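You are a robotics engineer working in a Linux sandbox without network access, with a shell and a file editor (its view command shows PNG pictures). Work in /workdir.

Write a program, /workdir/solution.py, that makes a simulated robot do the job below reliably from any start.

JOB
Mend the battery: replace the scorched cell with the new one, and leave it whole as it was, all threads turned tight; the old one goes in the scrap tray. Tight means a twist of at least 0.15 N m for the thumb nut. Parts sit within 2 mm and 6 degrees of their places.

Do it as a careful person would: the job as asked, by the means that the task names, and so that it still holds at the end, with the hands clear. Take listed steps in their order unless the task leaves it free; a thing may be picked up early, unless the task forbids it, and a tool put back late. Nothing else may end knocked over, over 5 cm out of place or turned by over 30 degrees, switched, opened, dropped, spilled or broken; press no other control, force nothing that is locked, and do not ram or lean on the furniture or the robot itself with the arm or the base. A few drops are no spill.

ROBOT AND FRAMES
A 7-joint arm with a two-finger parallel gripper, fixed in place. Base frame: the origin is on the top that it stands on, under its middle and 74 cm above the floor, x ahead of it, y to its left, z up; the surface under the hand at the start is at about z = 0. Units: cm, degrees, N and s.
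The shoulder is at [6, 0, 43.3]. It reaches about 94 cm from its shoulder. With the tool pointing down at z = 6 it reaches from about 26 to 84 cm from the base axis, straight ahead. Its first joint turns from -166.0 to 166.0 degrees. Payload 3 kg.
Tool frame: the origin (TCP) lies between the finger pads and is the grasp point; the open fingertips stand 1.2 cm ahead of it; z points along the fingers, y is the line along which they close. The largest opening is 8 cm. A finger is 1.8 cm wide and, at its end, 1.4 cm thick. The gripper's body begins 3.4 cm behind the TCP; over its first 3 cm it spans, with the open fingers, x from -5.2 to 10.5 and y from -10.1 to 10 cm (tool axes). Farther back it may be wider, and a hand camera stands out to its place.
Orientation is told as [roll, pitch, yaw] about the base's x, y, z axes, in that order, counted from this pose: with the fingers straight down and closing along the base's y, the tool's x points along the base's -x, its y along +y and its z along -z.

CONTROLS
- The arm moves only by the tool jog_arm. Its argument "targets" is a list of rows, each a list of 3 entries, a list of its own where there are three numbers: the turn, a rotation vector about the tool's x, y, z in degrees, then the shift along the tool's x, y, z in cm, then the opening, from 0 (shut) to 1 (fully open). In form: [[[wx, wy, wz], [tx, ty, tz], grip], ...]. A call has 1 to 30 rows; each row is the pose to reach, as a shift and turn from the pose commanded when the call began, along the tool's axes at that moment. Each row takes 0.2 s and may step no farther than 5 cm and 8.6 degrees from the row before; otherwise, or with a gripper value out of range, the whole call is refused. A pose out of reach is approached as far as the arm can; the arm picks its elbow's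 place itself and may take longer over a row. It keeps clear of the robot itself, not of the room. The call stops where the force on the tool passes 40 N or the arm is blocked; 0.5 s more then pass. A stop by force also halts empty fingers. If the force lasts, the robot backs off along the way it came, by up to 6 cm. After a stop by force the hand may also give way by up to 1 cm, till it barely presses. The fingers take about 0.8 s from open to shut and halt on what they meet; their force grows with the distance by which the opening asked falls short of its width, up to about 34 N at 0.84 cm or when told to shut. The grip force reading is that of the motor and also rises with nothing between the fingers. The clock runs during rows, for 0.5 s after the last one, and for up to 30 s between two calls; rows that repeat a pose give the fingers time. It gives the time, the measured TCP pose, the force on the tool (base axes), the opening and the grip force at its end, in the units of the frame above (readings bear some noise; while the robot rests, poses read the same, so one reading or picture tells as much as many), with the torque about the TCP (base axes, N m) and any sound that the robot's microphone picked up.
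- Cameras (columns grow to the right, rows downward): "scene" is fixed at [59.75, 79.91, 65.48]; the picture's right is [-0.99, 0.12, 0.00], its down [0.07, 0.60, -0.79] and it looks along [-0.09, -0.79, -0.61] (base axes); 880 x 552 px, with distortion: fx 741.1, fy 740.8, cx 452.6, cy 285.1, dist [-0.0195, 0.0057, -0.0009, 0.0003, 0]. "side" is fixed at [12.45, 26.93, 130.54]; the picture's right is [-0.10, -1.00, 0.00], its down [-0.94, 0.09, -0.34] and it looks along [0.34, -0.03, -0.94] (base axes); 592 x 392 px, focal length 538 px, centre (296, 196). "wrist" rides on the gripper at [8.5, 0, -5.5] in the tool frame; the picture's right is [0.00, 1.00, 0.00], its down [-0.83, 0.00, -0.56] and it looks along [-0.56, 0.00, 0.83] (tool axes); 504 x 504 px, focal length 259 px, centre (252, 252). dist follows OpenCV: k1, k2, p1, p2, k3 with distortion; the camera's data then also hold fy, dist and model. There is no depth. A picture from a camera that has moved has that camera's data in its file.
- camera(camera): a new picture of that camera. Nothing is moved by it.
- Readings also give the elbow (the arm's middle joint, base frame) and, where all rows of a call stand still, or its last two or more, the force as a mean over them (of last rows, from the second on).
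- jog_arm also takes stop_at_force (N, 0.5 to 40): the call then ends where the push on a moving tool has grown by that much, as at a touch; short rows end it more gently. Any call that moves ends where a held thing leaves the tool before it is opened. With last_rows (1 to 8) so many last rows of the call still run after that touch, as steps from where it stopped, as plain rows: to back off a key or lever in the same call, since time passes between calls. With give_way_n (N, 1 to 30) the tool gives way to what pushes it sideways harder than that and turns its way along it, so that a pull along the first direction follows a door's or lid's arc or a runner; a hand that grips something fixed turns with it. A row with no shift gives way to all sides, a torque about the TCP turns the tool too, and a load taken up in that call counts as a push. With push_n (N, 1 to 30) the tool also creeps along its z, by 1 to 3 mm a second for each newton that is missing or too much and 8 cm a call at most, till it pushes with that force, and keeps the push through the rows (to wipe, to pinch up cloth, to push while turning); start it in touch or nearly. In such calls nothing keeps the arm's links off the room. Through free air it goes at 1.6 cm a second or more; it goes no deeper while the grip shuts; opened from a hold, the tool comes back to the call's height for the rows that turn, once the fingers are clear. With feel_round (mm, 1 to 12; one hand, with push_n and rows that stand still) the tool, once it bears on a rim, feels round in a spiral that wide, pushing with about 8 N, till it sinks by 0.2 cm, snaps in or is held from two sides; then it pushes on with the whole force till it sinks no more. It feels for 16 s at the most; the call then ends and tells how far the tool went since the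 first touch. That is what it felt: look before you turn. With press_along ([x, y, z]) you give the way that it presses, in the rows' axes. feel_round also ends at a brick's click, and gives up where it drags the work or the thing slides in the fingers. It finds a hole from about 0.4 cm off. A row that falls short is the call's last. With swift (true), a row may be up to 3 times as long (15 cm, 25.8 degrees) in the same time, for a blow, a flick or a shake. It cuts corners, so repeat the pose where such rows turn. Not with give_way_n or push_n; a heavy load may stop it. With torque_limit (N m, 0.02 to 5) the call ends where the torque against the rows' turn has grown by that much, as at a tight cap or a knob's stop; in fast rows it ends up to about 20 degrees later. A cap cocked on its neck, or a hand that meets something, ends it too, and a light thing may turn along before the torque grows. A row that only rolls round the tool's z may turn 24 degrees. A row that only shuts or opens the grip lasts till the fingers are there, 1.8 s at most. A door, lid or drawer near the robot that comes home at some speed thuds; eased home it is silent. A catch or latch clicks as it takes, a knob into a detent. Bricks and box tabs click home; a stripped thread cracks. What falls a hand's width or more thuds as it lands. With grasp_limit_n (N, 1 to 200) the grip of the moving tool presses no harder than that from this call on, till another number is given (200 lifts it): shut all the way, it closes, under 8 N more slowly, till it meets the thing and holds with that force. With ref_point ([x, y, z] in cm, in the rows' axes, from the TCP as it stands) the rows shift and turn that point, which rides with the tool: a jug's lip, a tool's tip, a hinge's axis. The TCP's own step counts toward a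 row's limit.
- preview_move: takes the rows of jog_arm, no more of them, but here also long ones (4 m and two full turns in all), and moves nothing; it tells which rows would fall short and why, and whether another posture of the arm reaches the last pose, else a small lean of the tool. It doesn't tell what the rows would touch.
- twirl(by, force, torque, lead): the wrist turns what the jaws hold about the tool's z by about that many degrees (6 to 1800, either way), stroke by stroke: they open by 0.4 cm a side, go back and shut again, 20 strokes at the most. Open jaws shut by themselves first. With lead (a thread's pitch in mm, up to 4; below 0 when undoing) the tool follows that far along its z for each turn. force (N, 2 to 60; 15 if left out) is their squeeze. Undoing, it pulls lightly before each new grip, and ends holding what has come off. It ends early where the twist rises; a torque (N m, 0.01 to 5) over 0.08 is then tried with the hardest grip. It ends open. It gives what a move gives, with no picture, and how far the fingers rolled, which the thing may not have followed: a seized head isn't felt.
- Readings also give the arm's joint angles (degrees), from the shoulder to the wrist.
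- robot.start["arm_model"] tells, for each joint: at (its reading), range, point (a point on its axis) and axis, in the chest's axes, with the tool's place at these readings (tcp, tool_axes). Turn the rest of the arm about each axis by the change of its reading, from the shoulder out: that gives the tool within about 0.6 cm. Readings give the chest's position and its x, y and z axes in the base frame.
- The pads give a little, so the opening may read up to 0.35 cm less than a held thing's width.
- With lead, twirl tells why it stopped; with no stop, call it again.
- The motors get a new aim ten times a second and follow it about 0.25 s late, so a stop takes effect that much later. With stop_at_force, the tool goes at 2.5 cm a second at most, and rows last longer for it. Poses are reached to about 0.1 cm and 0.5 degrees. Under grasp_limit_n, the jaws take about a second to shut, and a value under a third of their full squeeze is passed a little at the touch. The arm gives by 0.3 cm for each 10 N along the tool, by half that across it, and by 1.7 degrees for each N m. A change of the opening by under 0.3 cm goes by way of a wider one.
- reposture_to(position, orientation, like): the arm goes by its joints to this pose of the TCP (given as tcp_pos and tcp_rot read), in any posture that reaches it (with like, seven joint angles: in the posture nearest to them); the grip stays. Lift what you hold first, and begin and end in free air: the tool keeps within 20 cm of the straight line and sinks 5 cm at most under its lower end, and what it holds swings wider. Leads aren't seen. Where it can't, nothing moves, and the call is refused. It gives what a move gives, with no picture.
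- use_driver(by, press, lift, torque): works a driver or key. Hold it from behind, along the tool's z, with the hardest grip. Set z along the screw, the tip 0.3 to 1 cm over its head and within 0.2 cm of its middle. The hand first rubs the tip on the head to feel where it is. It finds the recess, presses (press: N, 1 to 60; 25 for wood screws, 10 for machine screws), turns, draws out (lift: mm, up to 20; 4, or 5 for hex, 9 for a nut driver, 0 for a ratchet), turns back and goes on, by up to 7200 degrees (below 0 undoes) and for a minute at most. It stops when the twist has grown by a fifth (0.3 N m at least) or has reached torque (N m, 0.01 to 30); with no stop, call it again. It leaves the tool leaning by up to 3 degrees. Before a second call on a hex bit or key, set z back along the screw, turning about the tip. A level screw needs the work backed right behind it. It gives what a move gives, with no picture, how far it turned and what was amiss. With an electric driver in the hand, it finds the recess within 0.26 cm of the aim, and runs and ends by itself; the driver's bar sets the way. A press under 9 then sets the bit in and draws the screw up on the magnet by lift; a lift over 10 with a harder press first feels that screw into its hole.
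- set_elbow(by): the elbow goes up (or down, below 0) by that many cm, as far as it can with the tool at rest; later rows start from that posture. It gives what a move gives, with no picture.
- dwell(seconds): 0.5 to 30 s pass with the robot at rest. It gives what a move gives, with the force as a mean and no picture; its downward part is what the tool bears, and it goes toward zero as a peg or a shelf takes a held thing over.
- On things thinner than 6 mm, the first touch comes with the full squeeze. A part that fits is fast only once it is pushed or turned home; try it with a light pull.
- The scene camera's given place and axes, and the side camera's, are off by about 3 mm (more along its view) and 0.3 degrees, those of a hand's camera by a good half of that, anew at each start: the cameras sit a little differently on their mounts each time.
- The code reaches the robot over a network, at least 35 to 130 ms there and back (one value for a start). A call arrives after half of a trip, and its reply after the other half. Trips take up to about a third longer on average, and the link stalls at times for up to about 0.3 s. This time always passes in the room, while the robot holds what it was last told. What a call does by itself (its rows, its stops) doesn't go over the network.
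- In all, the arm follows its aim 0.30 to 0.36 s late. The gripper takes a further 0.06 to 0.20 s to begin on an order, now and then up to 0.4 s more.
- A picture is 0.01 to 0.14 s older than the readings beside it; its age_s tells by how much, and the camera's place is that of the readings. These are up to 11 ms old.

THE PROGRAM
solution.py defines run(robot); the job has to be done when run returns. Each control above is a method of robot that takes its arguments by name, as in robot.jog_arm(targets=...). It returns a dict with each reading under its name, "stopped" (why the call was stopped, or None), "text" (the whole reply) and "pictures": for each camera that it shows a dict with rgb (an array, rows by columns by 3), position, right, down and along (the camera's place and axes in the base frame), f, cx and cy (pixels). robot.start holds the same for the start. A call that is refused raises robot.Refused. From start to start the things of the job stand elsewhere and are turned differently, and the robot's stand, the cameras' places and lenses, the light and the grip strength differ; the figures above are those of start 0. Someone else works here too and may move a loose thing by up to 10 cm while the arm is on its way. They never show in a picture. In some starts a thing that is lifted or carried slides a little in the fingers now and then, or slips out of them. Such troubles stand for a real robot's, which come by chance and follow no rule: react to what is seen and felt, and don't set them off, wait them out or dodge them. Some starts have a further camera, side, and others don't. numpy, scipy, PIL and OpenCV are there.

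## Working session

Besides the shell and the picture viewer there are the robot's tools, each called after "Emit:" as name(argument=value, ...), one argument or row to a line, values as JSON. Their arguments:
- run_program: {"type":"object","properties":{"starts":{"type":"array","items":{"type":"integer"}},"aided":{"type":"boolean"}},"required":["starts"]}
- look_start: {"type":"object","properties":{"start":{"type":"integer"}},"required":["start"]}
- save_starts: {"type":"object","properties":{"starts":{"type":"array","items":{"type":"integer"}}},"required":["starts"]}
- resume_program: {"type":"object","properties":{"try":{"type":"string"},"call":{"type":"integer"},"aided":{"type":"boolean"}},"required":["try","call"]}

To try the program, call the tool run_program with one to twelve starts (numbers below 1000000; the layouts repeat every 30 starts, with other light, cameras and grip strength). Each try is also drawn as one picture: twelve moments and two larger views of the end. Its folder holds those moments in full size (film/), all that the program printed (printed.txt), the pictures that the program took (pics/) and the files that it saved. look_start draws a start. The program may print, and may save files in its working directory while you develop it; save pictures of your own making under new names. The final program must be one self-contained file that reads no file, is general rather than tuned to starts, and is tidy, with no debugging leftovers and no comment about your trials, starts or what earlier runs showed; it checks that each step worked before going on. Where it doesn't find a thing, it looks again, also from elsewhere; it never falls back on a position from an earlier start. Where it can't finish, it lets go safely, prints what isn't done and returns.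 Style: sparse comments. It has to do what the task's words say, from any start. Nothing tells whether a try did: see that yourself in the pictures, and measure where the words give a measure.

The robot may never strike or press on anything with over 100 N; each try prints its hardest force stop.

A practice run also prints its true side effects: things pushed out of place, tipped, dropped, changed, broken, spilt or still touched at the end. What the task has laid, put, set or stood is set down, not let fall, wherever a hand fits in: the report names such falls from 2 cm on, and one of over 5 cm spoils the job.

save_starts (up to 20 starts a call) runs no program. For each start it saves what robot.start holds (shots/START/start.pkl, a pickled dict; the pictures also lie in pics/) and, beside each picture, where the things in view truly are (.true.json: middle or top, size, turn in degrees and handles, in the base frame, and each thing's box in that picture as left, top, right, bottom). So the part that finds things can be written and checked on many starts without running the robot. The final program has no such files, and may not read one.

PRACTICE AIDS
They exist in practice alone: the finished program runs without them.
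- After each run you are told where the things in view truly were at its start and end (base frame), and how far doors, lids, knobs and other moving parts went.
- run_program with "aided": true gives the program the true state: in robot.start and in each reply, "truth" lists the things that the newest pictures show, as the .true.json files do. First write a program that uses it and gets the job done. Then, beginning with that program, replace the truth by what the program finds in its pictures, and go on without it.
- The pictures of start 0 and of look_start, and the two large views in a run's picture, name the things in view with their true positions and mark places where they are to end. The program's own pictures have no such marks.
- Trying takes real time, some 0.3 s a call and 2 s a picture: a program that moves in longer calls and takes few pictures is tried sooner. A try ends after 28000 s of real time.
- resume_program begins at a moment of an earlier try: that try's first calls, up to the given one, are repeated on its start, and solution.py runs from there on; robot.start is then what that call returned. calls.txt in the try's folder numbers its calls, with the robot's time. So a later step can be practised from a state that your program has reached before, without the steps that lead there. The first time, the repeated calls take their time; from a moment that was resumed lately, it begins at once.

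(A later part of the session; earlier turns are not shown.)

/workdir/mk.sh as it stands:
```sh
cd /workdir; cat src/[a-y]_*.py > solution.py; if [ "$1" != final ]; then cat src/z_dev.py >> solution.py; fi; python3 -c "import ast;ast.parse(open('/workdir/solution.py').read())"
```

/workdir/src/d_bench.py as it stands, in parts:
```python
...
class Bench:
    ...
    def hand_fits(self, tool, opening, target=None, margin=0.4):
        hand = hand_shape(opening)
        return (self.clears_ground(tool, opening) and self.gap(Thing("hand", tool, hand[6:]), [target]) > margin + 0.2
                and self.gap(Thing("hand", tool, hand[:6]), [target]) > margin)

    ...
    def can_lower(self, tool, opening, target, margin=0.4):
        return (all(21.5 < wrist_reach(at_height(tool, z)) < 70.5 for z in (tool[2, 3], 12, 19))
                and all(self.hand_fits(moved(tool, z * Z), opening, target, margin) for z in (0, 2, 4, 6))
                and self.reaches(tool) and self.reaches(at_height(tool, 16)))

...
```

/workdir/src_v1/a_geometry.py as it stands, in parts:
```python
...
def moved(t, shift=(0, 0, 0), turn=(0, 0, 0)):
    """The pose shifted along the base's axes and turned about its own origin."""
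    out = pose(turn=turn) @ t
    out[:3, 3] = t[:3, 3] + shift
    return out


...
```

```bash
                apply(cell.pose, 7 * end * Z), cell.at[2] + 5, bearing(-end * cell.pose[:3, 2]))]
        if white_ring(cell, pictures, -1) > white_ring(cell, pictures, 1):
            cell.pose = cell.pose @ pose(turn=180 * X)


'''
s=s.replace('FLAT = (0.5, 0.5, 0.001, 0.001, 0.001, 4)\n','FLAT, FREE = (0.5, 0.5, 0.001, 0.001, 0.001, 4), (0.5, 0.5, 0.5, 6, 6, 6)\n')
s=s.replace('''            self.things.append(thing)
            self.loose.append(thing)
            self.lost.append(thing)
        self.recheck(views)
        for thing in list(self.lost):
            self.search(thing)
        for _ in range(4):
            ring = Thing("ring", self.frame)
            if not self.spot_upright(ring, self.evidence(ring, views)):
                break
            self.things.append(ring)
''','''            self.things.append(thing)
            self.lose(thing)
        self.recheck(views)
        for _ in range(4):
            ring = Thing("ring", self.frame)
            if not self.spot_upright(ring, self.evidence(ring, views)):
                break
            self.things.append(ring)
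        self.find_lost()
''')
open(p,'w').write(s)
E
cat > src/e_hand.py <<'E'
# ---------------------------------------------------------------- picking and placing

Grip = namedtuple("Grip", "cost at across width depth toe")
Grasp = namedtuple("Grasp", "cost tool grip")

# Where to grip a part, in its own frame. `depth` is how far that point lies ahead of the TCP, and
# `toe` how far the fingertips must stay above the part's lowest point.
GRIPS = {
    "nut": [Grip(0, (0, 0, 0.235), Y, 2.25, 0.485, 0.13)],
    "new cell": [Grip(5 * (2.6 - z), (0, 0, z), Y, 1.82, 0.35, 0.15) for z in (2.6, 1.3, 0, -1.3, -2.6)],
    "old cell": [Grip(cost, (0, 0, z), Y, 1.82, 0.35, 0.15) for cost, z in ((0, 2.6), (1, 0), (2, -2.6))],
    "plate": [Grip(0, (0, 0, 0.6), Y, 1.6, 0.82, 0.33)]
    + [Grip(60 + abs(x), (x, 0, 0), Y, 2.4, 0.7, 0.1) for x in (0, -3, 3)],
    "cover": [Grip(3 * abs(x) + 8 * (2 - z), (x, 0, z), Y, 3.8, 0.3, 0.3) for x in (0, -2, 2, -4, 4, -6, 6) for z in (2, -2)]
    + [Grip(0, (x, y, 0), Z, 6.5, 0.3, 0.3) for x in (-6.9, 6.9) for y in (-1.3, 1.3)],
}
SPARE = 1.3


def turning_steps(thing):
    """The part's directions that should point up after one more move, on its way to standing upright."""
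    up = thing.pose[2, :3]
    if thing.kind in ROUND:
        aside = up * (1, 1, 0) if abs(up[2]) < 0.98 else thing.pose[1, :3] * (1, 1, 0)
        halfway = [apply(pose(turn=turn * Z), aside / norm(aside)) for turn in range(0, 360, 45)]
    else:
        halfway = [X, -X] if thing.kind == "cover" else []
    return [way for way in [Z] + halfway if angle(way, up) < 125 and way[2] > up[2] - 0.3]


class Hand:
    def __init__(self, bench):
        self.bench, self.arm = bench, bench.arm
        self.as_seen = self.bias = np.eye(4)

    # -- planning

    def grasps(self, thing, up):
        """Tool poses that grip the thing as it lies and could set it down with `up` on top, the plainest first."""
        bench, out = self.bench, []
        sky, bottom, points = thing.pose[2, :3], thing.bottom(), thing.points()
        spins = (0, 180)
        if thing.kind in ROUND:
            spins = bearing(sky if abs(sky[2]) < 0.99 else bench.frame[:3, 0] @ thing.pose[:3, :3]) + np.arange(0, 360, 15)
        for grip, spin in itertools.product(GRIPS[thing.kind], spins):
            frame = pose(grip.at, swing(Y, grip.across)) @ pose(turn=spin * Z)
            hand = hand_shape(grip.width + SPARE)
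            for pitch in range(0, 360, 10) if abs(frame[:3, 1] @ sky) < 0.6 else ():
                local = frame @ pose(turn=pitch * Y) @ DOWN @ pose(-grip.depth * Z)
                now, later = angle(-local[:3, 2], sky), angle(-local[:3, 2], up)
                if now > 52 or later > 72:
                    continue
                tool = thing.pose @ local
                lift = max(0, bottom + grip.toe - Thing("hand", tool, hand[:6]).bottom())
                tool = moved(tool, lift * Z)
                if lift < 0.8 and Thing("hand", tool, hand[6:]).distance(points) > 0.4:
                    cost = grip.cost + max(now, 0.8 * later) + abs(yaw_and_lean(tool)[0] - bench.yaw) / 20
                    out.append(Grasp(cost + 30 * abs(tool[2, 1]), tool, grip))
        return sorted(out, key=lambda grasp: grasp.cost)

    def choose_grasp(self, thing, up, usable):
        """The plainest grasp that the hand has room for, and whose pose of the part in the hand is usable."""
        bench, grasps = self.bench, self.grasps(thing, up)
        for margin in (0.7, 0.3, 0.12) if thing in bench.loose else (0.2,):
            for grasp in list(grasps):
                if bench.can_lower(grasp.tool, grasp.grip.width + SPARE, thing, margin):
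                    if usable(inverse(grasp.tool) @ thing.pose):
                        return grasp
                    grasps = [other for other in grasps if other is not grasp]
        return None

    def free_places(self, thing):
        """Poses on the board, the handiest first."""
        bench, out = self.bench, []
        for x, y in itertools.product(np.arange(-28, 29, 2.0), np.arange(-13.5, 14, 1.5)):
            at = bench.spot(x, y, 0)
            reach = norm((at - SHOULDER)[:2])
            cost = norm((at - thing.at)[:2]) + 3 * max(0, 44 - reach, reach - 68) + 1.5 * max(0, abs(y) - 10)
            cost += 3 * (y * bench.front < 0)
            if thing is not bench.new_cell:
                cost += 1.5 * max(0, 13 - norm((at - bench.new_cell.at)[:2]))
            if 35 < reach < 75 and (abs(x) > 11 or abs(y) > 6):
                out += [(cost + abs(turn) / 30, x, y, turn) for turn in (0, 90, -90)]
        return [bench.frame @ pose((x, y, 0), turn * Z) for _, x, y, turn in sorted(out)]

    @staticmethod
    def holding_at(place, in_hand, up=Z):
        """The tool pose that holds a part at a place with `up` on top, the hand turned as the place is."""
        tool = with_up(up) @ inverse(in_hand)
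        return place @ pose(turn=-yaw_and_lean(tool)[0] * Z) @ tool

    def parking(self, thing, in_hand, up):
        """A tool pose that sets the part down on the bare board, or None."""
        bench = self.bench
        opening = GRIPS[thing.kind][0].width + SPARE if abs(in_hand[1, 2]) < 0.7 else FULL_OPENING
        level = self.holding_at(np.eye(4), in_hand, up)
        level = moved(level, (BOARD_TOP - thing.posed(level @ in_hand).bottom()) * Z)
        if not bench.clears_ground(bench.frame @ level, opening):
            return None
        for room, place in itertools.product((2.5, 1.2), self.free_places(thing)):
            tool = place @ level
            load = thing.posed(tool @ in_hand)
            if (bench.on_board(load.corners(), 1.0).all() and bench.gap(load, [thing]) > room
                    and bench.can_lower(tool, opening, thing, room * 0.6)):
                return tool
        return None

    # -- picking

    def reach_for(self, thing, up=Z, usable=lambda in_hand: True):
        """Looks at the thing again and brings the open fingers round it. Returns the grasp, or None if there is none."""
        arm, bench = self.arm, self.bench
        for _ in range(5):
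            bench.find_lost()
            grasp = self.choose_grasp(thing, up, usable)
            if grasp is None:
                return None
            bench.travel(at_height(grasp.tool, max(OVER_PACK, grasp.tool[2, 3] + 3.5)))
            pictures = [bench.look()]
            if not bench.recheck(pictures + [bench.look("scene")]):
                break
        else:
            raise Setback("things do not stay where they were")
        relative = inverse(thing.pose) @ grasp.tool
        arm.jaws(grasp.grip.width + SPARE)
        arm.move(moved(grasp.tool, 3.5 * Z))
        pictures.append(bench.look())
        place, quality = refine(thing, pictures, bench.others(thing), FLAT, spans=(12, 7, 4, 2.5, 2))
        if thing not in bench.loose:
            place = place if norm(place[:3, 3] - thing.at) < 0.2 else thing.pose
        elif quality < 0.4 or bench.evidence(thing, pictures[1:]).share(place) < 0.55:
            bench.lose(thing)
            raise Setback("it is not where it was")
        thing.pose, tool = place, place @ relative
        if thing.kind == "new cell" and tilt(thing) < 20 and white_ring(thing, pictures) < -0.5:
            thing.pose = place @ pose(turn=180 * X)
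            raise Setback("it stands on its head")
        arm.move(moved(tool, 2.8 * Z))
        if not arm.creep(moved(tool, 0.1 * Z), 4) and not arm.creep(moved(tool, 0.1 * Z), 4):
            if arm.tool[2, 3] > tool[2, 3] + 0.3:
                if thing in bench.loose:
                    bench.lose(thing)
                raise Setback("the hand met something on its way down")
            tool = at_height(tool, arm.tool[2, 3] + 0.05)
        arm.settle(tool)
        return grasp

    def pick(self, thing, up=Z, usable=lambda in_hand: True):
        """Grips the thing and lifts it clear; says whether there was a way to."""
        arm, bench = self.arm, self.bench
        grasp = self.reach_for(thing, up, usable)
        if grasp is None:
            return False
        arm.jaws(0)
        if not -0.45 < arm.opening - grasp.grip.width < 0.2:
            arm.jaws(max(arm.opening, grasp.grip.width) + SPARE)
            bench.lose(thing)
            raise Setback("the fingers did not close on it")
        self.take(thing, grasp.grip)
        self.lift()
        return True

    def take(self, thing, grip):
        """Notes how a thing that has just been gripped sits in the hand."""
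        arm, bench = self.arm, self.bench
        arm.grip, arm.held_width, bench.held = 0.0, arm.opening, thing
        between = inverse(arm.tool) @ thing.pose @ pose(grip.at)
        if thing.kind in ROUND:
            squared = swing(between[:3, 2], between[:3, 2] * (1, 0, 1))
        else:
            across = between[:3, :3] @ grip.across
            squared = swing(across, across * Y)
        bench.in_hand = moved(between, -between[1, 3] * Y, squared) @ inverse(pose(grip.at))
        thing.pose = arm.tool @ bench.in_hand
        place, quality = refine(thing, [bench.look()], bench.others(thing), BETWEEN_PADS, arm.tool[:3, :3])
        self.as_seen = inverse(arm.tool) @ place
        # One view judges a small round part's distance poorly, so for these only changes of the view count.
        if quality > 0.5 and (thing.kind not in ROUND or norm(place[:3, 3] - thing.at) > 0.45):
            bench.in_hand = self.as_seen
        self.bias = bench.in_hand @ inverse(self.as_seen)
        if thing not in bench.loose:
            bench.loose.append(thing)

    def check_load(self):
        """Looks whether the held thing has slid between the pads, and follows it."""
        bench, tool = self.bench, self.arm.tool
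        picture, others = bench.look(), bench.others(bench.held)
        seen = bench.held.posed(tool @ self.as_seen)
        x, y, z = tool[:3, :3].T
        _, best = refine(seen, [picture], others, (0.004, 0.004, 0.004, 0.03, 0.03, 0.03), spans=(2, 2))
        best += 0.12
        _, far = bench.evidence(bench.held, [picture]).climb(seen.pose, [(0.4 * x, 0 * Z), (0.4 * z, 0 * Z), (0 * Z, 5 * y)])
        for start, spans in ((seen.pose, (7, 4, 2.5, 2)), (seen.pose, (24, 16, 10, 7, 4, 2.5, 2)), (far, (16, 10, 7, 4, 2.5, 2))):
            place, quality = refine(seen.posed(start), [picture], others, BETWEEN_PADS, tool[:3, :3], spans)
            if quality > best:
                best, self.as_seen = quality + 0.03, inverse(tool) @ place
                bench.in_hand = self.bias @ self.as_seen
        bench.held.pose = tool @ bench.in_hand
        return picture

    def lift(self):
        """Draws the load straight up, gently, till it is off the ground and off the pack."""
        arm, bench = self.arm, self.bench
        load = bench.held.posed(arm.tool @ bench.in_hand)
        height = 1.5
        while height < 12 and bench.gap(load.posed(moved(load.pose, height * Z))) < 0.9:
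            height += 0.5
        top = moved(arm.aim, height * Z)
        if not any(arm.creep(top, force) for force in (6, 9, 12, 12)):
            raise Setback("it sticks")

    # -- placing

    def set_down(self, planner):
        """Carries the load to the tool pose that the planner gives, feels for the ground and lets go."""
        arm, bench = self.arm, self.bench
        tool = None
        for _ in range(5):
            bench.recheck([self.check_load(), bench.look("scene")])
            before, tool = tool, planner(bench.in_hand)
            if tool is None:
                raise Setback("there is no room to set it down")
            if before is not None and max(span_between(before, tool)) < 6:
                break
            bench.travel(at_height(tool, max(tool[2, 3] + 5, 13)))
        bench.travel(at_height(tool, arm.aim[2, 3]))
        arm.move(moved(tool, 2.0 * Z))
        if arm.creep(moved(tool, 0.5 * Z), 3) or arm.creep(moved(tool, 0.5 * Z), 3):
            arm.creep(moved(tool, -1.0 * Z), 2.5, 0.12)
        if arm.tool[2, 3] > tool[2, 3] + 1.6:
            raise Setback("something is in the way")
        self.check_load()
        self.let_go()

    def let_go(self):
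        arm = self.arm
        self.bench.held = None
        arm.jaws(arm.opening + SPARE)
        self.rise()

    def rise(self):
        arm = self.arm
        arm.creep(moved(arm.aim, 2.5 * Z), 6)
        if arm.aim[2, 3] < OVER_PACK:
            arm.move(at_height(arm.aim, OVER_PACK))

    def park(self, up=Z):
        thing = self.bench.held
        self.set_down(lambda in_hand: self.parking(thing, in_hand, up))
        askew = swing(thing.pose[:3, :3] @ up, Z)
        thing.pose = resting(thing.posed(moved(thing.pose, turn=askew)))
        if norm(askew) > 8:
            self.bench.lose(thing)

    def tidy(self, thing):
        """Moves a part to a free place, turning it as far toward upright as one grasp allows."""
        for up in turning_steps(thing):
            if self.pick(thing, up, lambda in_hand: self.parking(thing, in_hand, up) is not None):
                self.park(up)
                return
        raise Failure(f"the hand cannot get at the {thing.kind}")

    def recover(self):
        """Gets the hand free again after a setback."""
        arm, bench = self.arm, self.bench
        if bench.held and not arm.held_width:
            bench.held.pose = arm.tool @ bench.in_hand
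            bench.lose(bench.held)
            bench.held = None
            arm.call("dwell", seconds=3)
        if bench.held:
            self.lift()
            self.check_load()
            rests = turning_steps(bench.held) + RESTS[bench.held.kind]
            self.park(next((up for up in rests if self.parking(bench.held, bench.in_hand, up) is not None), Z))
        else:
            self.rise()


BETWEEN_PADS = (0.3, 0.04, 0.3, 0.5, 6, 0.7)


E
rm src/e_job.py
cat > src/f_job.py <<'E'
# ---------------------------------------------------------------- the job

THREAD_MM, TIGHTEN_NM = 0.8, 0.24
# How far above its seat a part first comes between others and meets its studs or well, how far off it
# may be there, and the height of that mouth in the part's own frame.
Entry = namedtuple("Entry", "clear meets leeway mouth")
ENTRIES = {"nut": Entry(0.9, 0.9, 0.1, -0.7), "new cell": Entry(6.5, 2.0, 0.1, -3.25),
           "plate": Entry(2.9, 2.9, 0.14, 0), "cover": Entry(7.4, 1.15, 0.14, 3.25)}
OFFSETS = np.stack(np.meshgrid(*[np.arange(-0.6, 0.61, 0.03)] * 2), -1).reshape(-1, 2)


class Job:
    def __init__(self, robot):
        self.arm = Arm(robot)
        self.bench = Bench(self.arm)
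        self.hand = Hand(self.bench)
        self.plate = self.old_cell = None
        self.cells, self.seats = [], {}

    def seat(self, thing):
        return self.bench.holder.pose @ pose((self.seats.get(thing, 0), 0, SEAT[thing.kind]))

    def on_seat(self, thing):
        off = apply(inverse(self.seat(thing)), thing.at)
        return norm(off[:2]) < 0.35 and abs(off[2]) < (0.75 if thing.kind == "nut" else 0.3) and tilt(thing) < 7

    def find_lost(self, thing):
        """Finds whatever has strayed; a part that fell back into its place no longer counts as loose."""
        bench = self.bench
        bench.find_lost()
        if thing in bench.loose and self.on_seat(thing):
            bench.loose.remove(thing)
            thing.pose = at_height(self.seat(thing), thing.at[2]) if thing.kind == "nut" else self.seat(thing)

    def survey(self):
        bench = self.bench
        bench.survey()
        self.seats = dict(zip(bench.nuts, (-STUD_X, STUD_X)))
        self.plate = Thing("plate", bench.frame @ pose(SEAT["plate"] * Z))
        self.cells = [Thing("cell", bench.frame @ pose((i * WELL_PITCH, 0, SEAT["cell"]))) for i in range(-2, 3)]
        bench.things += [self.plate] + self.cells

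    # -- taking apart

    def unscrew(self, nut):
        arm, hand = self.arm, self.hand
        grasp = hand.reach_for(nut)
        if grasp is None:
            raise Failure("the hand cannot get at a thumb nut")
        for _ in range(7):
            if "come off" in arm.call("twirl", by=-1800, force=30, lead=-THREAD_MM):
                break
        else:
            raise Failure("a thumb nut does not come off")
        nut.pose = at_height(nut.pose, arm.tool[2, 3] - grasp.grip.at[2] - grasp.grip.depth)
        hand.take(nut, grasp.grip)
        hand.lift()

    def remove(self, thing):
        bench, hand = self.bench, self.hand
        self.find_lost(thing)
        if thing in bench.loose:
            if thing.bottom() > BOARD_TOP + 0.2 or bench.gap(thing, [thing]) < 1.2:
                hand.tidy(thing)
            return
        if thing.kind == "nut":
            self.unscrew(thing)
        elif not hand.pick(thing):
            raise Failure(f"the hand cannot get at the {thing.kind}")
        hand.park()

    def find_scorched(self):
        bench = self.bench
        picture = bench.look_from(bench.spot(0, 0, OVER_PACK), bench.yaw - 90 * bench.front)
        green = [sample(picture.mask("green"), picture.project(apply(cell.pose, [
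            (x, 0.8 * bench.front, z) for x in (-0.3, 0, 0.3) for z in np.arange(0, 2.9, 0.2)]))[None]).mean()
            for cell in self.cells]
        order = np.argsort(green)
        if green[order[1]] - green[order[0]] < 0.25:
            raise Failure("no cell looks scorched")
        self.old_cell = self.cells[order[0]]
        self.old_cell.kind, self.old_cell.solids = "old cell", SHAPES["old cell"]
        self.seats[self.old_cell] = self.seats[bench.new_cell] = (order[0] - 2) * WELL_PITCH

    def tray_place(self, in_hand):
        """A tool pose that lays the old cell in the tray as flat as the hand can, or None."""
        bench, cell = self.bench, self.old_cell
        slant = np.degrees(np.arctan2(in_hand[0, 2], -in_hand[2, 2]))
        options = [(abs((slant + lean) % 180 - 90) + 0.3 * abs(lean) + 25 * abs(np.sin(np.radians(turn))) + 2 * abs(shift),
                    lean, turn, shift) for lean in (0, 20, -20, 40, -40, 52, -52, 60, -60)
                   for turn in range(0, 360, 30) for shift in (0, -1.2, 1.2, -2.5, 2.5)]
        for _, lean, turn, shift in sorted(options):
            tool = pose(turn=turn * Z) @ DOWN @ pose(turn=-lean * Y)
            load = cell.posed(tool @ in_hand)
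            tool = moved(tool, (shift - load.at[0], -load.at[1], TRAY_FLOOR - load.bottom()))
            inside = (abs(cell.posed(tool @ in_hand).corners()[:, :2]) < (4.8, 3.0)).all()
            tool = at_height(bench.tray.pose, bench.tray.bottom() - BOARD_TOP) @ tool
            if inside and bench.can_lower(tool, 3.2, cell, 0.1):
                return tool
        return None

    def in_tray(self):
        corners = apply(inverse(self.bench.tray.pose), self.old_cell.corners())
        return (abs(corners[:, :2]) < (6.1, 4.35)).all() and corners[:, 2].min() < -0.4

    def scrap(self):
        bench, hand, cell = self.bench, self.hand, self.old_cell
        for _ in range(5):
            self.find_lost(cell)
            if self.in_tray():
                return
            if hand.pick(cell, cell.pose[2, :3], lambda in_hand: self.tray_place(in_hand) is not None):
                hand.set_down(self.tray_place)
                self.arm.call("dwell", seconds=2)
                bench.lose(cell)
            else:
                hand.tidy(cell)
        raise Failure("the old cell does not stay in the tray")

    # -- putting together

    def find_studs(self):
        bench = self.bench
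        pictures = [bench.look_from(bench.spot(x, 0, OVER_PACK), bench.yaw + turn) for x, turn in ((0, -90), (0, 0), (9, 0))]
        place, quality = refine(bench.holder.posed(bench.frame), pictures, bench.others(bench.holder),
                                (0.06, 0.06, 0.001, 0.001, 0.001, 0.4), spans=(4, 2.5, 2))
        if quality > 0.5:
            bench.holder.pose = place

    def seating(self, thing, in_hand):
        seat = self.seat(thing)
        return self.hand.holding_at(seat, in_hand) if thing.kind in ROUND else seat @ inverse(in_hand)

    def can_seat(self, thing, in_hand):
        tool = self.seating(thing, in_hand)
        return (norm(yaw_and_lean(tool)[1]) < (3 if thing.kind == "nut" else 25) and in_hand[2, 3] > 0.4
                and self.bench.can_lower(tool, GRIPS[thing.kind][0].width + SPARE, thing, 0.1))

    def insert(self):
        """Lowers the held part onto its seat; where it meets a rim instead, tries again a little to the side."""
        arm, bench, hand = self.arm, self.bench, self.hand
        thing = bench.held
        entry, seat = ENTRIES[thing.kind], self.seat(thing)
        slack = 0.45 * (thing.kind == "nut")

        def tool_at(height, offset=(0, 0)):
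            return moved(self.seating(thing, bench.in_hand), seat[:3, :3] @ (*offset, height))

        def mouth():
            return apply(inverse(seat) @ arm.tool @ bench.in_hand, entry.mouth * Z) - entry.mouth * Z

        hand.check_load()
        bench.travel(tool_at(entry.clear + 2.0))
        hand.check_load()
        if entry.clear > entry.meets:
            arm.settle(tool_at(entry.clear + 0.6))
            if not any(arm.creep(tool_at(entry.meets + 0.6), 3.5) for _ in range(2)):
                raise Setback("it does not go in")
        odds = 1 / (1 + ((OFFSETS / (0.13, 0.09)) ** 2).sum(1)) ** 1.5
        for _ in range(14):
            if thing.kind != "new cell":
                hand.check_load()
            offset = OFFSETS[odds.argmax()]
            arm.settle(tool_at(entry.meets + 0.3, offset), apply(bench.in_hand, entry.mouth * Z))
            for height, force, step in ((entry.meets - 0.5, 4, 0.1), (0.4, 6, 0.3), (-0.5, 5, 0.12)):
                target = tool_at(height, offset)
                if target[2, 3] < arm.aim[2, 3] and not arm.creep(target, force, step):
                    if mouth()[2] < slack + 0.15 or not arm.creep(target, force + 2, step):
                        break
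            if thing.kind == "new cell" and abs(mouth()[2] - entry.meets) < 0.25:
                arm.follow([arm.aim] * 2, push_n=6, feel_round=4, press_along=(-arm.aim[2, :3]).tolist())
                arm.aim = arm.tool
            if mouth()[2] < slack + 0.25:
                return
            odds *= 1 - 0.97 * np.exp(-(norm(OFFSETS - mouth()[:2], axis=1) / entry.leeway) ** 4)
            arm.creep(at_height(arm.aim, max(arm.aim[2, 3] + 0.3, tool_at(entry.meets + 0.5)[2, 3])), 10)
        raise Setback("it does not go in")

    def refit(self, thing):
        bench, hand = self.bench, self.hand
        for _ in range(5):
            self.find_lost(thing)
            if thing not in bench.loose:
                return
            if tilt(thing) < 45:
                self.find_studs()
            if hand.pick(thing, Z, lambda in_hand: self.can_seat(thing, in_hand)):
                self.insert()
                bench.loose.remove(thing)
                if thing.kind != "nut":
                    hand.let_go()
                thing.pose = self.seat(thing)
            else:
                hand.tidy(thing)
        raise Failure(f"the {thing.kind} cannot be stood upright")

    def screw_on(self, nut):
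        arm, bench = self.arm, self.bench
        self.refit(nut)
        if bench.held is None:
            self.hand.reach_for(nut)
        bench.held = arm.held_width = None
        for _ in range(6):
            if arm.call("twirl", by=1800, force=30, lead=THREAD_MM, torque=TIGHTEN_NM):
                break
        arm.jaws(3.6)
        self.hand.rise()

    def leave(self):
        bench = self.bench
        bench.look_from(bench.spot(0, 0, 24), bench.yaw)

    # -- the whole

    def steps(self):
        bench = self.bench
        return [
            ("find the battery, the new cell and the tray", self.survey),
            ("take off the first thumb nut", lambda: self.remove(bench.nuts[0])),
            ("take off the second thumb nut", lambda: self.remove(bench.nuts[1])),
            ("take off the cover", lambda: self.remove(bench.cover)),
            ("take off the contact plate", lambda: self.remove(self.plate)),
            ("find the scorched cell", self.find_scorched),
            ("put the scorched cell in the scrap tray", self.scrap),
            ("put in the new cell", lambda: self.refit(bench.new_cell)),
            ("put back the contact plate", lambda: self.refit(self.plate)),
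            ("put back the cover", lambda: self.refit(bench.cover)),
            ("screw the first thumb nut tight", lambda: self.screw_on(bench.nuts[0])),
            ("screw the second thumb nut tight", lambda: self.screw_on(bench.nuts[1])),
            ("check the work and stand clear", self.leave),
        ]

    def persist(self, step):
        for attempt in range(8):
            try:
                if attempt:
                    self.hand.recover()
                return step()
            except Setback as why:
                last = why
        raise Failure(str(last))


def run(robot):
    job = Job(robot)
    steps = job.steps()
    while steps:
        try:
            job.persist(steps[0][1])
        except Failure as why:
            print(f"Stopped: {why}. Not done: {'; '.join(name for name, _ in steps)}.")
            job.arm.held_width = None
            job.bench.look(); job.bench.look_on()
            return
        steps.pop(0)
    print("The battery is mended.")
E
python3 - <<'E'
p='/workdir/src/c_arm.py';s=open(p).read()
a=s.index('    def unwind'); b=s.index('    def jaws')
s=s[:a]+'''    def untwist(self):
        """Rolls the hand back from the last joint's stops; takes the usual posture again if the wrist has flipped."""
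        off = self.joints[6] - self.model["range"][6].mean()
        yaw, lean = yaw_and_lean(self.aim)
        if norm(lean) > 15:
            return
        if abs(self.joints[4]) > 100:
            self.follow(blend(self.aim, at_height(self.aim, 40), np.linspace(0.1, 1, 14)))
            high = tool_pose(within_reach(self.aim[:3, 3], 42, 52), middle_yaw(self.aim[:3, 3]))
            self.call("reposture_to", position=high[:3, 3].tolist(), orientation=[0, 0, yaw_and_lean(high)[0]],
                      like=self.posture(high).tolist())
        elif abs(off) > 90 and (middle_yaw(self.aim[:3, 3]) - yaw) * np.sign(off) % 360 > YAW_RANGE + 15:
            self.follow([self.aim @ pose(turn=-np.sign(off) * 15 * i * Z) for i in range(1, 8)])

'''+s[b:]
open(p,'w').write(s)
p='/workdir/src/z_dev.py';s=open(p).read()
s=s.replace("""_after(Job, 'check_load', lambda s, r, *a: f"{_d(s.bench.held)} in hand {s.bench.in_hand[:3, 3]} {swing(-Z, s.bench.in_hand[:3, 2])}")""",
"""def _ih(s, r, *a):
    new = getattr(s, '_last', None) is not s.bench.in_hand; s._last = s.bench.in_hand
    return f"{'' if a else 'SLID '}{_d(s.bench.held)} in hand {s.bench.in_hand[:3, 3]} {swing(-Z, s.bench.in_hand[:3, 2])}" if new else None
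_after(Hand, 'check_load', _ih); _after(Hand, 'take', _ih)
_wr = white_ring
def white_ring(*a):
    v = _wr(*a); log('   . white_ring', a[2:], v); return v""")
s=s.replace("'mean f', 'stops so'","'mean f', 'stops so', 'joints allow'").replace("""replace('the force on the tool changed by as much as was asked; the commanded pose now lies on the row', 'TOUCH')""","""split(': the force on the tool changed')[0]""")
open(p,'w').write(s)
E
bash mk.sh; python3 -m pyflakes solution.py 2>&1 | head; cat > t5.py <<'E'
from replay import *
import time
m,job,P=replay('runs/012_start5',60,'solution.py')
b=job.bench;h=job.hand
job.old_cell=job.cells[2]; job.old_cell.kind='old cell'; job.old_cell.solids=m.SHAPES['old cell']; b.held=None
for t in (b.nuts[1],b.cover,job.plate,job.old_cell,b.new_cell):
    t0=time.time()
    g=h.choose_grasp(t,m.Z,lambda i:True); ih=m.inverse(g.tool)@t.pose
    print(t.kind,g.tool[:3,3],m.yaw_and_lean(g.tool),job.can_seat(t,ih),time.time()-t0)
    p=h.parking(t,ih,m.Z) if t is not job.old_cell else job.tray_place(ih); print('  ',p[:3,3],m.yaw_and_lean(p),time.time()-t0)
    t.pose=p@ih
    if t is b.nuts[1]: b.nuts[0].pose=m.moved(t.pose,(0,4,0))
E
python3 t5.py
```

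```text
python3.13: No module named pyflakes
DIVERGED at 49 jog_arm twirl
nut [60.65 26.   11.73] (np.float64(44.895313519018885), array([ 0., -0.,  0.])) True 0.1580498218536377
   [60.51 34.33  2.83] (np.float64(44.89531351901891), array([ 0., -0.,  0.])) 0.22791123390197754
cover [56.24 21.61  9.35] (np.float64(44.895313519018885), array([ 0., -0.,  0.])) True 0.2920210361480713
   [46.71 31.18  6.95] (np.float64(44.89531351901891), array([ 0., -0.,  0.])) 0.5438666343688965
plate [56.24 21.61  9.86] (np.float64(44.895313519018885), array([ 0., -0.,  0.])) True 0.08556675910949707
   [68.98 25.83  2.95] (np.float64(-45.10468648098109), array([-0., -0.,  0.])) 0.4394092559814453
old cell [56.24 21.61  8.  ] (np.float64(44.895313519018885), array([ 0., -0.,  0.])) True 0.39253735542297363
   [45.59  3.89  7.13] (np.float64(44.895313519018885), array([-28.23,  28.34,   0.  ])) 0.5363543033599854
new cell [74.93 39.79  7.59] (np.float64(44.89531351901891), array([ 7.06, -7.08,  0.  ])) True 0.6278581619262695
   [65.77 37.46  7.59] (np.float64(44.895313519018885), array([ 7.06, -7.08,  0.  ])) 0.7292883396148682
```

```bash
cd /workdir && python3 - <<'E'
p='src/f_job.py';s=open(p).read()
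a=s.index('        options = [(abs((slant'); b=s.index('        for _, lean, turn, shift')
s=s[:a]+'''        options = []
        for steep, side, turn, shift in itertools.product((0, 10, 22, 30, 37, 90, 50), (1, -1), range(0, 360, 30),
                                                          (0, -1.2, 1.2, -2.5, 2.5)):
            lean = (side * steep - slant) % 180 - 90
            cost = (110 if steep == 50 else steep) + 0.5 * abs(lean) + 12 * abs(np.sin(np.radians(turn))) + 2 * abs(shift)
            if abs(lean) < 65:
                options.append((cost, lean, turn, shift))
'''+s[b:]
s=s.replace("< (4.8, 3.0)).all()","< (4.9, 3.3)).all()").replace("bench.can_lower(tool, 3.2, cell, 0.1)","bench.can_lower(tool, 3.2, cell, 0.1) and bench.hand_fits(moved(tool, 0.5 * Z), 3.2, cell, 0.5)")
open(p,'w').write(s)
E
bash mk.sh; python3 t5.py | grep -A1 "old cell"
```

```text
old cell [56.24 21.61  8.  ] (np.float64(44.895313519018885), array([ 0., -0.,  0.])) True 0.42165684700012207
   [42.73 -0.76  5.69] (np.float64(-105.1046864809811), array([ 57.93, -15.64,   0.  ])) 0.5670368671417236
```

Emit:
run_program(
  starts=[2,7,0,4,10,11,12,13,14,15,16,17],
  aided=true,
)

```text
start 2: the program ran to its end; ended at 1250 s after 377 calls; force stops 0; side effects: none; picture: runs/015_start2/film.png
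truly, at the start (base frame, cm): new cell middle [71.6, 32.6, 4.7], turned -15.0 degrees; pack cover middle [59.8, 18.0, 7.0], turned -135.0 degrees; thumb nut middle [64.1, 22.4, 11.0], turned -135.0 degrees; thumb nut middle [55.4, 13.6, 11.0], turned -135.0 degrees; pack scrap top [48.1, -0.7, 1.8], turned -135.0 degrees; scrap tray middle [48.1, -0.7, 2.7], turned -135.0 degrees; leaflet middle [78.6, -3.4, 13.3], turned -134.0 degrees
truly, at the end (base frame, cm): battery cell middle [62.8, 21.0, 5.1], turned -135.0 degrees; battery cell middle [61.3, 19.5, 5.1], turned -135.0 degrees; new cell middle [59.8, 18.0, 5.1], turned -15.0 degrees; battery cell middle [58.2, 16.5, 5.1], turned -135.0 degrees; battery cell middle [56.7, 14.9, 5.1], turned -135.0 degrees; contact plate middle [59.7, 18.0, 9.0], turned -135.0 degrees; pack cover middle [59.7, 17.9, 7.0], turned -135.0 degrees; thumb nut middle [64.1, 22.4, 11.0], turned -30.0 degrees; thumb nut middle [55.4, 13.6, 11.0], turned -1.0 degrees; scorched cell middle [47.1, -1.8, 2.7], turned 165.0 degrees; pack scrap top [48.1, -0.7, 1.8], turned -135.0 degrees; cell holder middle [59.7, 18.0, 6.3], turned -135.0 degrees; grey work board middle [59.7, 18.0, 1.4], turned -135.0 degrees; scrap tray middle [48.1, -0.7, 2.7], turned -135.0 degrees; leaflet middle [78.6, -3.4, 13.3], turned -134.0 degrees
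The battery is mended.

start 7: the program ran to its end; ended at 1420 s after 531 calls; force stops 0; side effects: none; picture: runs/015_start7/film.png
truly, at the start (base frame, cm): new cell middle [68.2, 41.9, 4.7], turned -147.0 degrees; pack cover middle [59.8, 25.1, 7.0], turned -135.0 degrees; thumb nut middle [64.1, 29.5, 11.0], turned -135.0 degrees; thumb nut middle [55.4, 20.7, 11.0], turned -135.0 degrees; pack scrap top [48.1, 6.4, 1.8], turned -135.0 degrees
truly, at the end (base frame, cm): battery cell middle [62.8, 28.1, 5.1], turned -135.0 degrees; battery cell middle [61.3, 26.6, 5.1], turned -132.0 degrees; new cell middle [59.7, 25.1, 5.1], turned -147.0 degrees; battery cell middle [58.1, 23.6, 5.1], turned -136.0 degrees; battery cell middle [56.6, 22.1, 5.1], turned -135.0 degrees; contact plate middle [59.7, 25.1, 9.0], turned -135.0 degrees; pack cover middle [59.8, 25.1, 7.0], turned -136.0 degrees; thumb nut middle [64.1, 29.4, 11.0], turned -34.0 degrees; thumb nut middle [55.3, 20.7, 11.0], turned -2.0 degrees; scorched cell middle [46.8, 5.0, 2.7], turned -45.0 degrees; pack scrap top [48.1, 6.4, 1.8], turned -135.0 degrees; cell holder middle [59.7, 25.1, 6.3], turned -135.0 degrees; grey work board middle [59.7, 25.1, 1.4], turned -135.0 degrees; scrap tray middle [48.1, 6.4, 2.7], turned -135.0 degrees; leaflet middle [79.0, 4.7, 13.3], turned -135.0 degrees
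The battery is mended.

start 0: the program ran to its end; ended at 1232 s after 409 calls; force stops 0; side effects: none; picture: runs/015_start0/film.png
truly, at the start (base frame, cm): new cell middle [63.4, 29.7, 4.7], turned -144.0 degrees; pack cover middle [56.2, 21.6, 7.0], turned -135.0 degrees; thumb nut middle [60.6, 26.0, 11.0], turned -135.0 degrees; thumb nut middle [51.8, 17.2, 11.0], turned -135.0 degrees; pack scrap top [44.5, 2.8, 1.8], turned -135.0 degrees; scrap tray middle [44.5, 2.8, 2.7], turned -135.0 degrees; leaflet middle [75.3, -0.1, 13.3], turned -135.0 degrees
truly, at the end (base frame, cm): battery cell middle [59.2, 24.6, 5.1], turned -135.0 degrees; battery cell middle [57.7, 23.1, 5.1], turned -135.0 degrees; new cell middle [56.1, 21.6, 5.1], turned -145.0 degrees; battery cell middle [54.7, 20.1, 5.1], turned -146.0 degrees; battery cell middle [53.1, 18.5, 5.1], turned -135.0 degrees; contact plate middle [56.1, 21.6, 9.0], turned -135.0 degrees; pack cover middle [56.1, 21.5, 7.0], turned -135.0 degrees; thumb nut middle [60.5, 25.9, 11.0], turned -13.0 degrees; thumb nut middle [51.7, 17.2, 11.0], turned 14.0 degrees; scorched cell middle [43.5, 1.9, 2.7], turned -15.0 degrees; pack scrap top [44.5, 2.8, 1.8], turned -135.0 degrees; cell holder middle [56.1, 21.6, 6.3], turned -135.0 degrees; grey work board middle [56.2, 21.6, 1.4], turned -135.0 degrees; scrap tray middle [44.5, 2.8, 2.7], turned -135.0 degrees; leaflet middle [75.3, -0.1, 13.3], turned -135.0 degrees
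The battery is mended.

start 4: the program ran to its end; ended at 1296 s after 407 calls; force stops 0; side effects: none; picture: runs/015_start4/film.png
truly, at the start (base frame, cm): new cell middle [50.3, 22.1, 4.7], turned -65.0 degrees; pack cover middle [56.2, 21.6, 7.0], turned -135.0 degrees; thumb nut middle [60.6, 26.0, 11.0], turned -135.0 degrees; thumb nut middle [51.8, 17.2, 11.0], turned -135.0 degrees; pack scrap top [44.4, 11.0, 1.8], turned 34.0 degrees; cell holder middle [56.2, 21.6, 6.3], turned -135.0 degrees; grey work board middle [56.2, 21.6, 1.4], turned -135.0 degrees; scrap tray middle [44.4, 11.0, 2.7], turned 34.0 degrees; leaflet middle [76.0, 1.8, 13.3], turned -135.0 degrees
truly, at the end (base frame, cm): battery cell middle [59.3, 24.5, 5.1], turned -135.0 degrees; battery cell middle [57.7, 23.0, 5.1], turned -135.0 degrees; new cell middle [56.2, 21.5, 5.1], turned 12.0 degrees; battery cell middle [54.6, 20.0, 5.1], turned -135.0 degrees; battery cell middle [53.1, 18.5, 5.1], turned -135.0 degrees; contact plate middle [56.2, 21.5, 9.0], turned -136.0 degrees; pack cover middle [56.2, 21.5, 7.0], turned -135.0 degrees; thumb nut middle [60.6, 25.9, 11.0], turned -4.0 degrees; thumb nut middle [51.8, 17.2, 11.0], turned 75.0 degrees; scorched cell middle [44.8, 10.8, 2.7], turned 64.0 degrees; pack scrap top [44.4, 11.0, 1.8], turned 34.0 degrees; cell holder middle [56.2, 21.5, 6.3], turned -135.0 degrees; grey work board middle [56.2, 21.6, 1.4], turned -135.0 degrees; scrap tray middle [44.4, 11.0, 2.7], turned 34.0 degrees; leaflet middle [76.0, 1.8, 13.3], turned -135.0 degrees
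The battery is mended.

start 10: the program ran to its end; ended at 1229 s after 376 calls; force stops 0; side effects: none; picture: runs/015_start10/film.png
truly, at the start (base frame, cm): new cell middle [78.2, 36.9, 4.7], turned -106.0 degrees; pack cover middle [59.7, 25.1, 7.0], turned -135.0 degrees; thumb nut middle [64.1, 29.5, 11.0], turned -135.0 degrees; thumb nut middle [55.4, 20.7, 11.0], turned -135.0 degrees; pack scrap top [62.3, 13.7, 1.8], turned 60.0 degrees; scrap tray middle [62.3, 13.7, 2.7], turned 60.0 degrees; leaflet middle [79.1, 3.9, 13.3], turned -136.0 degrees; cell holder middle [59.7, 25.1, 6.3], turned -135.0 degrees; grey work board middle [59.7, 25.1, 1.4], turned -135.0 degrees
truly, at the end (base frame, cm): battery cell middle [62.8, 28.2, 5.1], turned -136.0 degrees; battery cell middle [61.3, 26.7, 5.1], turned -136.0 degrees; new cell middle [59.7, 25.1, 5.1], turned -106.0 degrees; battery cell middle [58.3, 23.6, 5.1], turned -135.0 degrees; battery cell middle [56.7, 22.1, 5.1], turned -136.0 degrees; contact plate middle [59.8, 25.2, 9.0], turned -135.0 degrees; pack cover middle [59.8, 25.1, 7.0], turned -135.0 degrees; thumb nut middle [64.2, 29.5, 11.0], turned -1.0 degrees; thumb nut middle [55.4, 20.8, 11.0], turned -12.0 degrees; scorched cell middle [62.4, 13.6, 5.1], turned -120.0 degrees; pack scrap top [62.3, 13.7, 1.8], turned 60.0 degrees; cell holder middle [59.8, 25.1, 6.3], turned -135.0 degrees; grey work board middle [59.7, 25.1, 1.4], turned -135.0 degrees; scrap tray middle [62.3, 13.7, 2.7], turned 60.0 degrees; leaflet middle [79.1, 3.9, 13.3], turned -136.0 degrees
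The battery is mended.

start 11: the program ran to its end; ended at 628 s after 203 calls; force stops 0; side effects: none; picture: runs/015_start11/film.png
truly, at the start (base frame, cm): new cell middle [67.2, 40.2, 4.7], turned 0.0 degrees; pack cover middle [56.2, 28.6, 7.0], turned -135.0 degrees; thumb nut middle [60.6, 33.0, 11.0], turned -135.0 degrees; thumb nut middle [51.8, 24.3, 11.0], turned -135.0 degrees; pack scrap top [44.5, 9.9, 1.8], turned -135.0 degrees; cell holder middle [56.2, 28.6, 6.3], turned -135.0 degrees; grey work board middle [56.2, 28.6, 1.4], turned -135.0 degrees
truly, at the end (base frame, cm): battery cell middle [59.2, 31.6, 5.1], turned -135.0 degrees; battery cell middle [57.7, 30.1, 5.1], turned -135.0 degrees; new cell middle [67.2, 40.2, 4.7], turned 0.0 degrees; battery cell middle [54.7, 27.1, 5.1], turned -135.0 degrees; battery cell middle [53.1, 25.6, 5.1], turned -135.0 degrees; contact plate middle [57.9, 49.4, 2.1], turned -135.0 degrees; pack cover middle [40.7, 30.1, 4.6], turned -135.0 degrees; thumb nut middle [53.1, 40.2, 2.1], turned -58.0 degrees; thumb nut middle [43.6, 24.5, 2.1], turned 38.0 degrees; scorched cell middle [43.3, 7.6, 2.7], turned 46.0 degrees; pack scrap top [44.6, 9.9, 1.8], turned -135.0 degrees; scrap tray middle [44.6, 9.9, 2.7], turned -135.0 degrees; cell holder middle [56.2, 28.6, 6.3], turned -135.0 degrees; grey work board middle [56.2, 28.6, 1.4], turned -135.0 degrees; leaflet middle [74.9, 7.8, 13.3], turned -136.0 degrees
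Stopped: the hand cannot get at the old cell. Not done: put the scorched cell in the scrap tray; put in the new cell; put back the contact plate; put back the cover; screw the first thumb nut tight; screw the second thumb nut tight; check the work and stand clear.

start 12: the program ran to its end; ended at 1181 s after 376 calls; force stops 0; side effects: none; picture: runs/015_start12/film.png
truly, at the start (base frame, cm): new cell middle [66.0, 41.9, 4.7], turned 92.0 degrees; pack cover middle [56.2, 28.6, 7.0], turned -135.0 degrees; thumb nut middle [60.6, 33.0, 11.0], turned -135.0 degrees; thumb nut middle [51.8, 24.3, 11.0], turned -135.0 degrees; pack scrap top [60.2, 18.3, 1.8], turned 55.0 degrees; cell holder middle [56.2, 28.6, 6.3], turned -135.0 degrees; grey work board middle [56.2, 28.6, 1.4], turned -135.0 degrees; scrap tray middle [60.2, 18.3, 2.7], turned 55.0 degrees; leaflet middle [76.0, 8.9, 13.3], turned -135.0 degrees
truly, at the end (base frame, cm): battery cell middle [59.2, 31.6, 5.1], turned -135.0 degrees; battery cell middle [57.7, 30.1, 5.1], turned -135.0 degrees; new cell middle [56.2, 28.6, 5.1], turned 92.0 degrees; battery cell middle [54.6, 27.1, 5.1], turned -135.0 degrees; battery cell middle [53.1, 25.6, 5.1], turned -135.0 degrees; contact plate middle [56.2, 28.6, 9.0], turned -136.0 degrees; pack cover middle [56.3, 28.6, 7.0], turned -135.0 degrees; thumb nut middle [60.6, 33.0, 11.0], turned -39.0 degrees; thumb nut middle [51.8, 24.3, 11.0], turned -2.0 degrees; scorched cell middle [60.3, 18.4, 5.1], turned -124.0 degrees; pack scrap top [60.2, 18.3, 1.8], turned 55.0 degrees; cell holder middle [56.2, 28.6, 6.3], turned -135.0 degrees; grey work board middle [56.2, 28.6, 1.4], turned -135.0 degrees; scrap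 tray middle [60.2, 18.3, 2.7], turned 55.0 degrees; leaflet middle [76.0, 8.9, 13.3], turned -135.0 degrees
The battery is mended.

start 13: the program ran to its end; ended at 292 s after 104 calls; force stops 0; side effects: pack nut1 is still touched; picture: runs/015_start13/film.png
truly, at the start (base frame, cm): new cell middle [51.0, 10.0, 4.7], turned 60.0 degrees; pack cover middle [49.1, 21.6, 7.0], turned -135.0 degrees; thumb nut middle [53.5, 26.0, 11.0], turned -135.0 degrees; thumb nut middle [44.8, 17.2, 11.0], turned -135.0 degrees; pack scrap top [37.5, 2.8, 1.8], turned -135.0 degrees
truly, at the end (base frame, cm): new cell middle [51.0, 10.0, 4.7], turned 60.0 degrees; pack cover middle [49.1, 21.5, 7.0], turned -135.0 degrees; thumb nut middle [53.5, 25.9, 11.0], turned -135.0 degrees; thumb nut middle [40.3, 27.5, 15.3], turned -60.0 degrees; pack scrap top [37.5, 2.8, 1.8], turned -135.0 degrees; cell holder middle [49.1, 21.5, 6.3], turned -135.0 degrees; grey work board middle [49.1, 21.6, 1.4], turned -135.0 degrees; scrap tray middle [37.5, 2.8, 2.7], turned -135.0 degrees; leaflet middle [71.1, 3.1, 13.3], turned -136.0 degrees
Stopped: the arm did not get to its place. Not done: take off the first thumb nut; take off the second thumb nut; take off the cover; take off the contact plate; find the scorched cell; put the scorched cell in the scrap tray; put in the new cell; put back the contact plate; put back the cover; screw the first thumb nut tight; screw the second thumb nut tight; check the work and stand clear.

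start 14: the program ran to its end; ended at 663 s after 249 calls; force stops 0; side effects: none; picture: runs/015_start14/film.png
truly, at the start (base frame, cm): new cell middle [52.8, 42.6, 4.7], turned 150.0 degrees; pack cover middle [52.7, 32.2, 7.0], turned -135.0 degrees; thumb nut middle [57.1, 36.6, 11.0], turned -135.0 degrees; thumb nut middle [48.3, 27.8, 11.0], turned -135.0 degrees; pack scrap top [41.0, 13.4, 1.8], turned -135.0 degrees
truly, at the end (base frame, cm): battery cell middle [55.7, 35.2, 5.1], turned -135.0 degrees; battery cell middle [54.2, 33.7, 5.1], turned -135.0 degrees; new cell middle [52.8, 42.6, 4.7], turned 150.0 degrees; battery cell middle [51.1, 30.6, 5.1], turned -135.0 degrees; battery cell middle [49.6, 29.1, 5.1], turned -135.0 degrees; contact plate middle [54.1, 50.5, 2.1], turned -135.0 degrees; pack cover middle [37.2, 33.5, 4.6], turned -135.0 degrees; thumb nut middle [65.5, 36.4, 2.1], turned 37.0 degrees; thumb nut middle [40.0, 27.8, 2.1], turned 38.0 degrees; scorched cell middle [40.3, 13.3, 2.7], turned 107.0 degrees; pack scrap top [41.0, 13.4, 1.8], turned -135.0 degrees; scrap tray middle [41.0, 13.4, 2.7], turned -135.0 degrees
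Stopped: the arm did not get to its place. Not done: put the scorched cell in the scrap tray; put in the new cell; put back the contact plate; put back the cover; screw the first thumb nut tight; screw the second thumb nut tight; check the work and stand clear.

start 15: the program ran to its end; ended at 288 s after 77 calls; force stops 0; side effects: none; picture: runs/015_start15/film.png
truly, at the start (base frame, cm): new cell middle [56.4, 19.6, 4.7], turned 135.0 degrees; pack cover middle [45.6, 18.0, 7.0], turned -135.0 degrees; thumb nut middle [50.0, 22.4, 11.0], turned -135.0 degrees; thumb nut middle [41.2, 13.7, 11.0], turned -135.0 degrees; pack scrap top [33.9, -0.7, 1.8], turned -135.0 degrees; leaflet middle [65.4, -1.7, 13.3], turned -135.0 degrees; scrap tray middle [33.9, -0.7, 2.7], turned -135.0 degrees; cell holder middle [45.6, 18.0, 6.3], turned -135.0 degrees; grey work board middle [45.6, 18.0, 1.4], turned -135.0 degrees
truly, at the end (base frame, cm): new cell middle [56.3, 19.6, 4.7], turned 135.0 degrees; pack cover middle [45.5, 18.0, 7.0], turned -135.0 degrees; thumb nut middle [49.9, 22.4, 11.0], turned -135.0 degrees; thumb nut middle [41.9, 21.6, 2.1], turned 40.0 degrees; pack scrap top [33.9, -0.7, 1.8], turned -135.0 degrees; cell holder middle [45.5, 18.0, 6.3], turned -135.0 degrees; grey work board middle [45.6, 18.0, 1.4], turned -135.0 degrees; scrap tray middle [33.9, -0.7, 2.7], turned -135.0 degrees; leaflet middle [65.4, -1.7, 13.3], turned -135.0 degrees
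Stopped: the hand cannot get at the nut. Not done: take off the first thumb nut; take off the second thumb nut; take off the cover; take off the contact plate; find the scorched cell; put the scorched cell in the scrap tray; put in the new cell; put back the contact plate; put back the cover; screw the first thumb nut tight; screw the second thumb nut tight; check the work and stand clear.

start 16: the program ran to its end; ended at 64 s after 50 calls; force stops 0; side effects: none; picture: runs/015_start16/film.png
truly, at the start (base frame, cm): new cell middle [71.8, 44.1, 4.7], turned -8.0 degrees; pack cover middle [59.7, 25.1, 7.0], turned -135.0 degrees; thumb nut middle [64.1, 29.5, 11.0], turned -135.0 degrees; thumb nut middle [55.4, 20.7, 11.0], turned -135.0 degrees; pack scrap top [48.1, 6.4, 1.8], turned -135.0 degrees
truly, at the end (base frame, cm): new cell middle [71.8, 44.1, 4.7], turned -8.0 degrees; pack cover middle [59.7, 25.1, 7.0], turned -135.0 degrees; thumb nut middle [64.1, 29.5, 11.0], turned -135.0 degrees; thumb nut middle [55.4, 20.7, 11.0], turned -135.0 degrees; pack scrap top [48.1, 6.4, 1.8], turned -135.0 degrees; cell holder middle [59.7, 25.1, 6.3], turned -135.0 degrees; grey work board middle [59.7, 25.1, 1.4], turned -135.0 degrees; scrap tray middle [48.1, 6.4, 2.7], turned -135.0 degrees; leaflet middle [80.4, 5.1, 13.3], turned -135.0 degrees
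Stopped: the battery was not found. Not done: find the battery, the new cell and the tray; take off the first thumb nut; take off the second thumb nut; take off the cover; take off the contact plate; find the scorched cell; put the scorched cell in the scrap tray; put in the new cell; put back the contact plate; put back the cover; screw the first thumb nut tight; screw the second thumb nut tight; check the work and stand clear.

start 17: the program ran to its end; ended at 1401 s after 531 calls; force stops 0; side effects: none; picture: runs/015_start17/film.png
truly, at the start (base frame, cm): new cell middle [68.5, 27.2, 4.7], turned -175.0 degrees; pack cover middle [52.7, 11.0, 7.0], turned -135.0 degrees; thumb nut middle [57.1, 15.4, 11.0], turned -135.0 degrees; thumb nut middle [48.3, 6.6, 11.0], turned -135.0 degrees; pack scrap top [41.0, -7.8, 1.8], turned -135.0 degrees; cell holder middle [52.7, 11.0, 6.3], turned -135.0 degrees; grey work board middle [52.7, 11.0, 1.4], turned -135.0 degrees
truly, at the end (base frame, cm): pack cover middle [52.8, 11.0, 7.0], turned -136.0 degrees; thumb nut middle [57.1, 15.3, 11.0], turned -1.0 degrees; thumb nut middle [48.3, 6.6, 11.0], turned -74.0 degrees; scorched cell middle [40.6, -7.7, 2.7], turned 165.0 degrees; pack scrap top [41.0, -7.8, 1.8], turned -135.0 degrees; cell holder middle [52.7, 11.0, 6.3], turned -135.0 degrees; grey work board middle [52.7, 11.0, 1.4], turned -135.0 degrees; scrap tray middle [41.0, -7.8, 2.7], turned -135.0 degrees; leaflet middle [75.3, -6.2, 13.3], turned -134.0 degrees
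The battery is mended.
```

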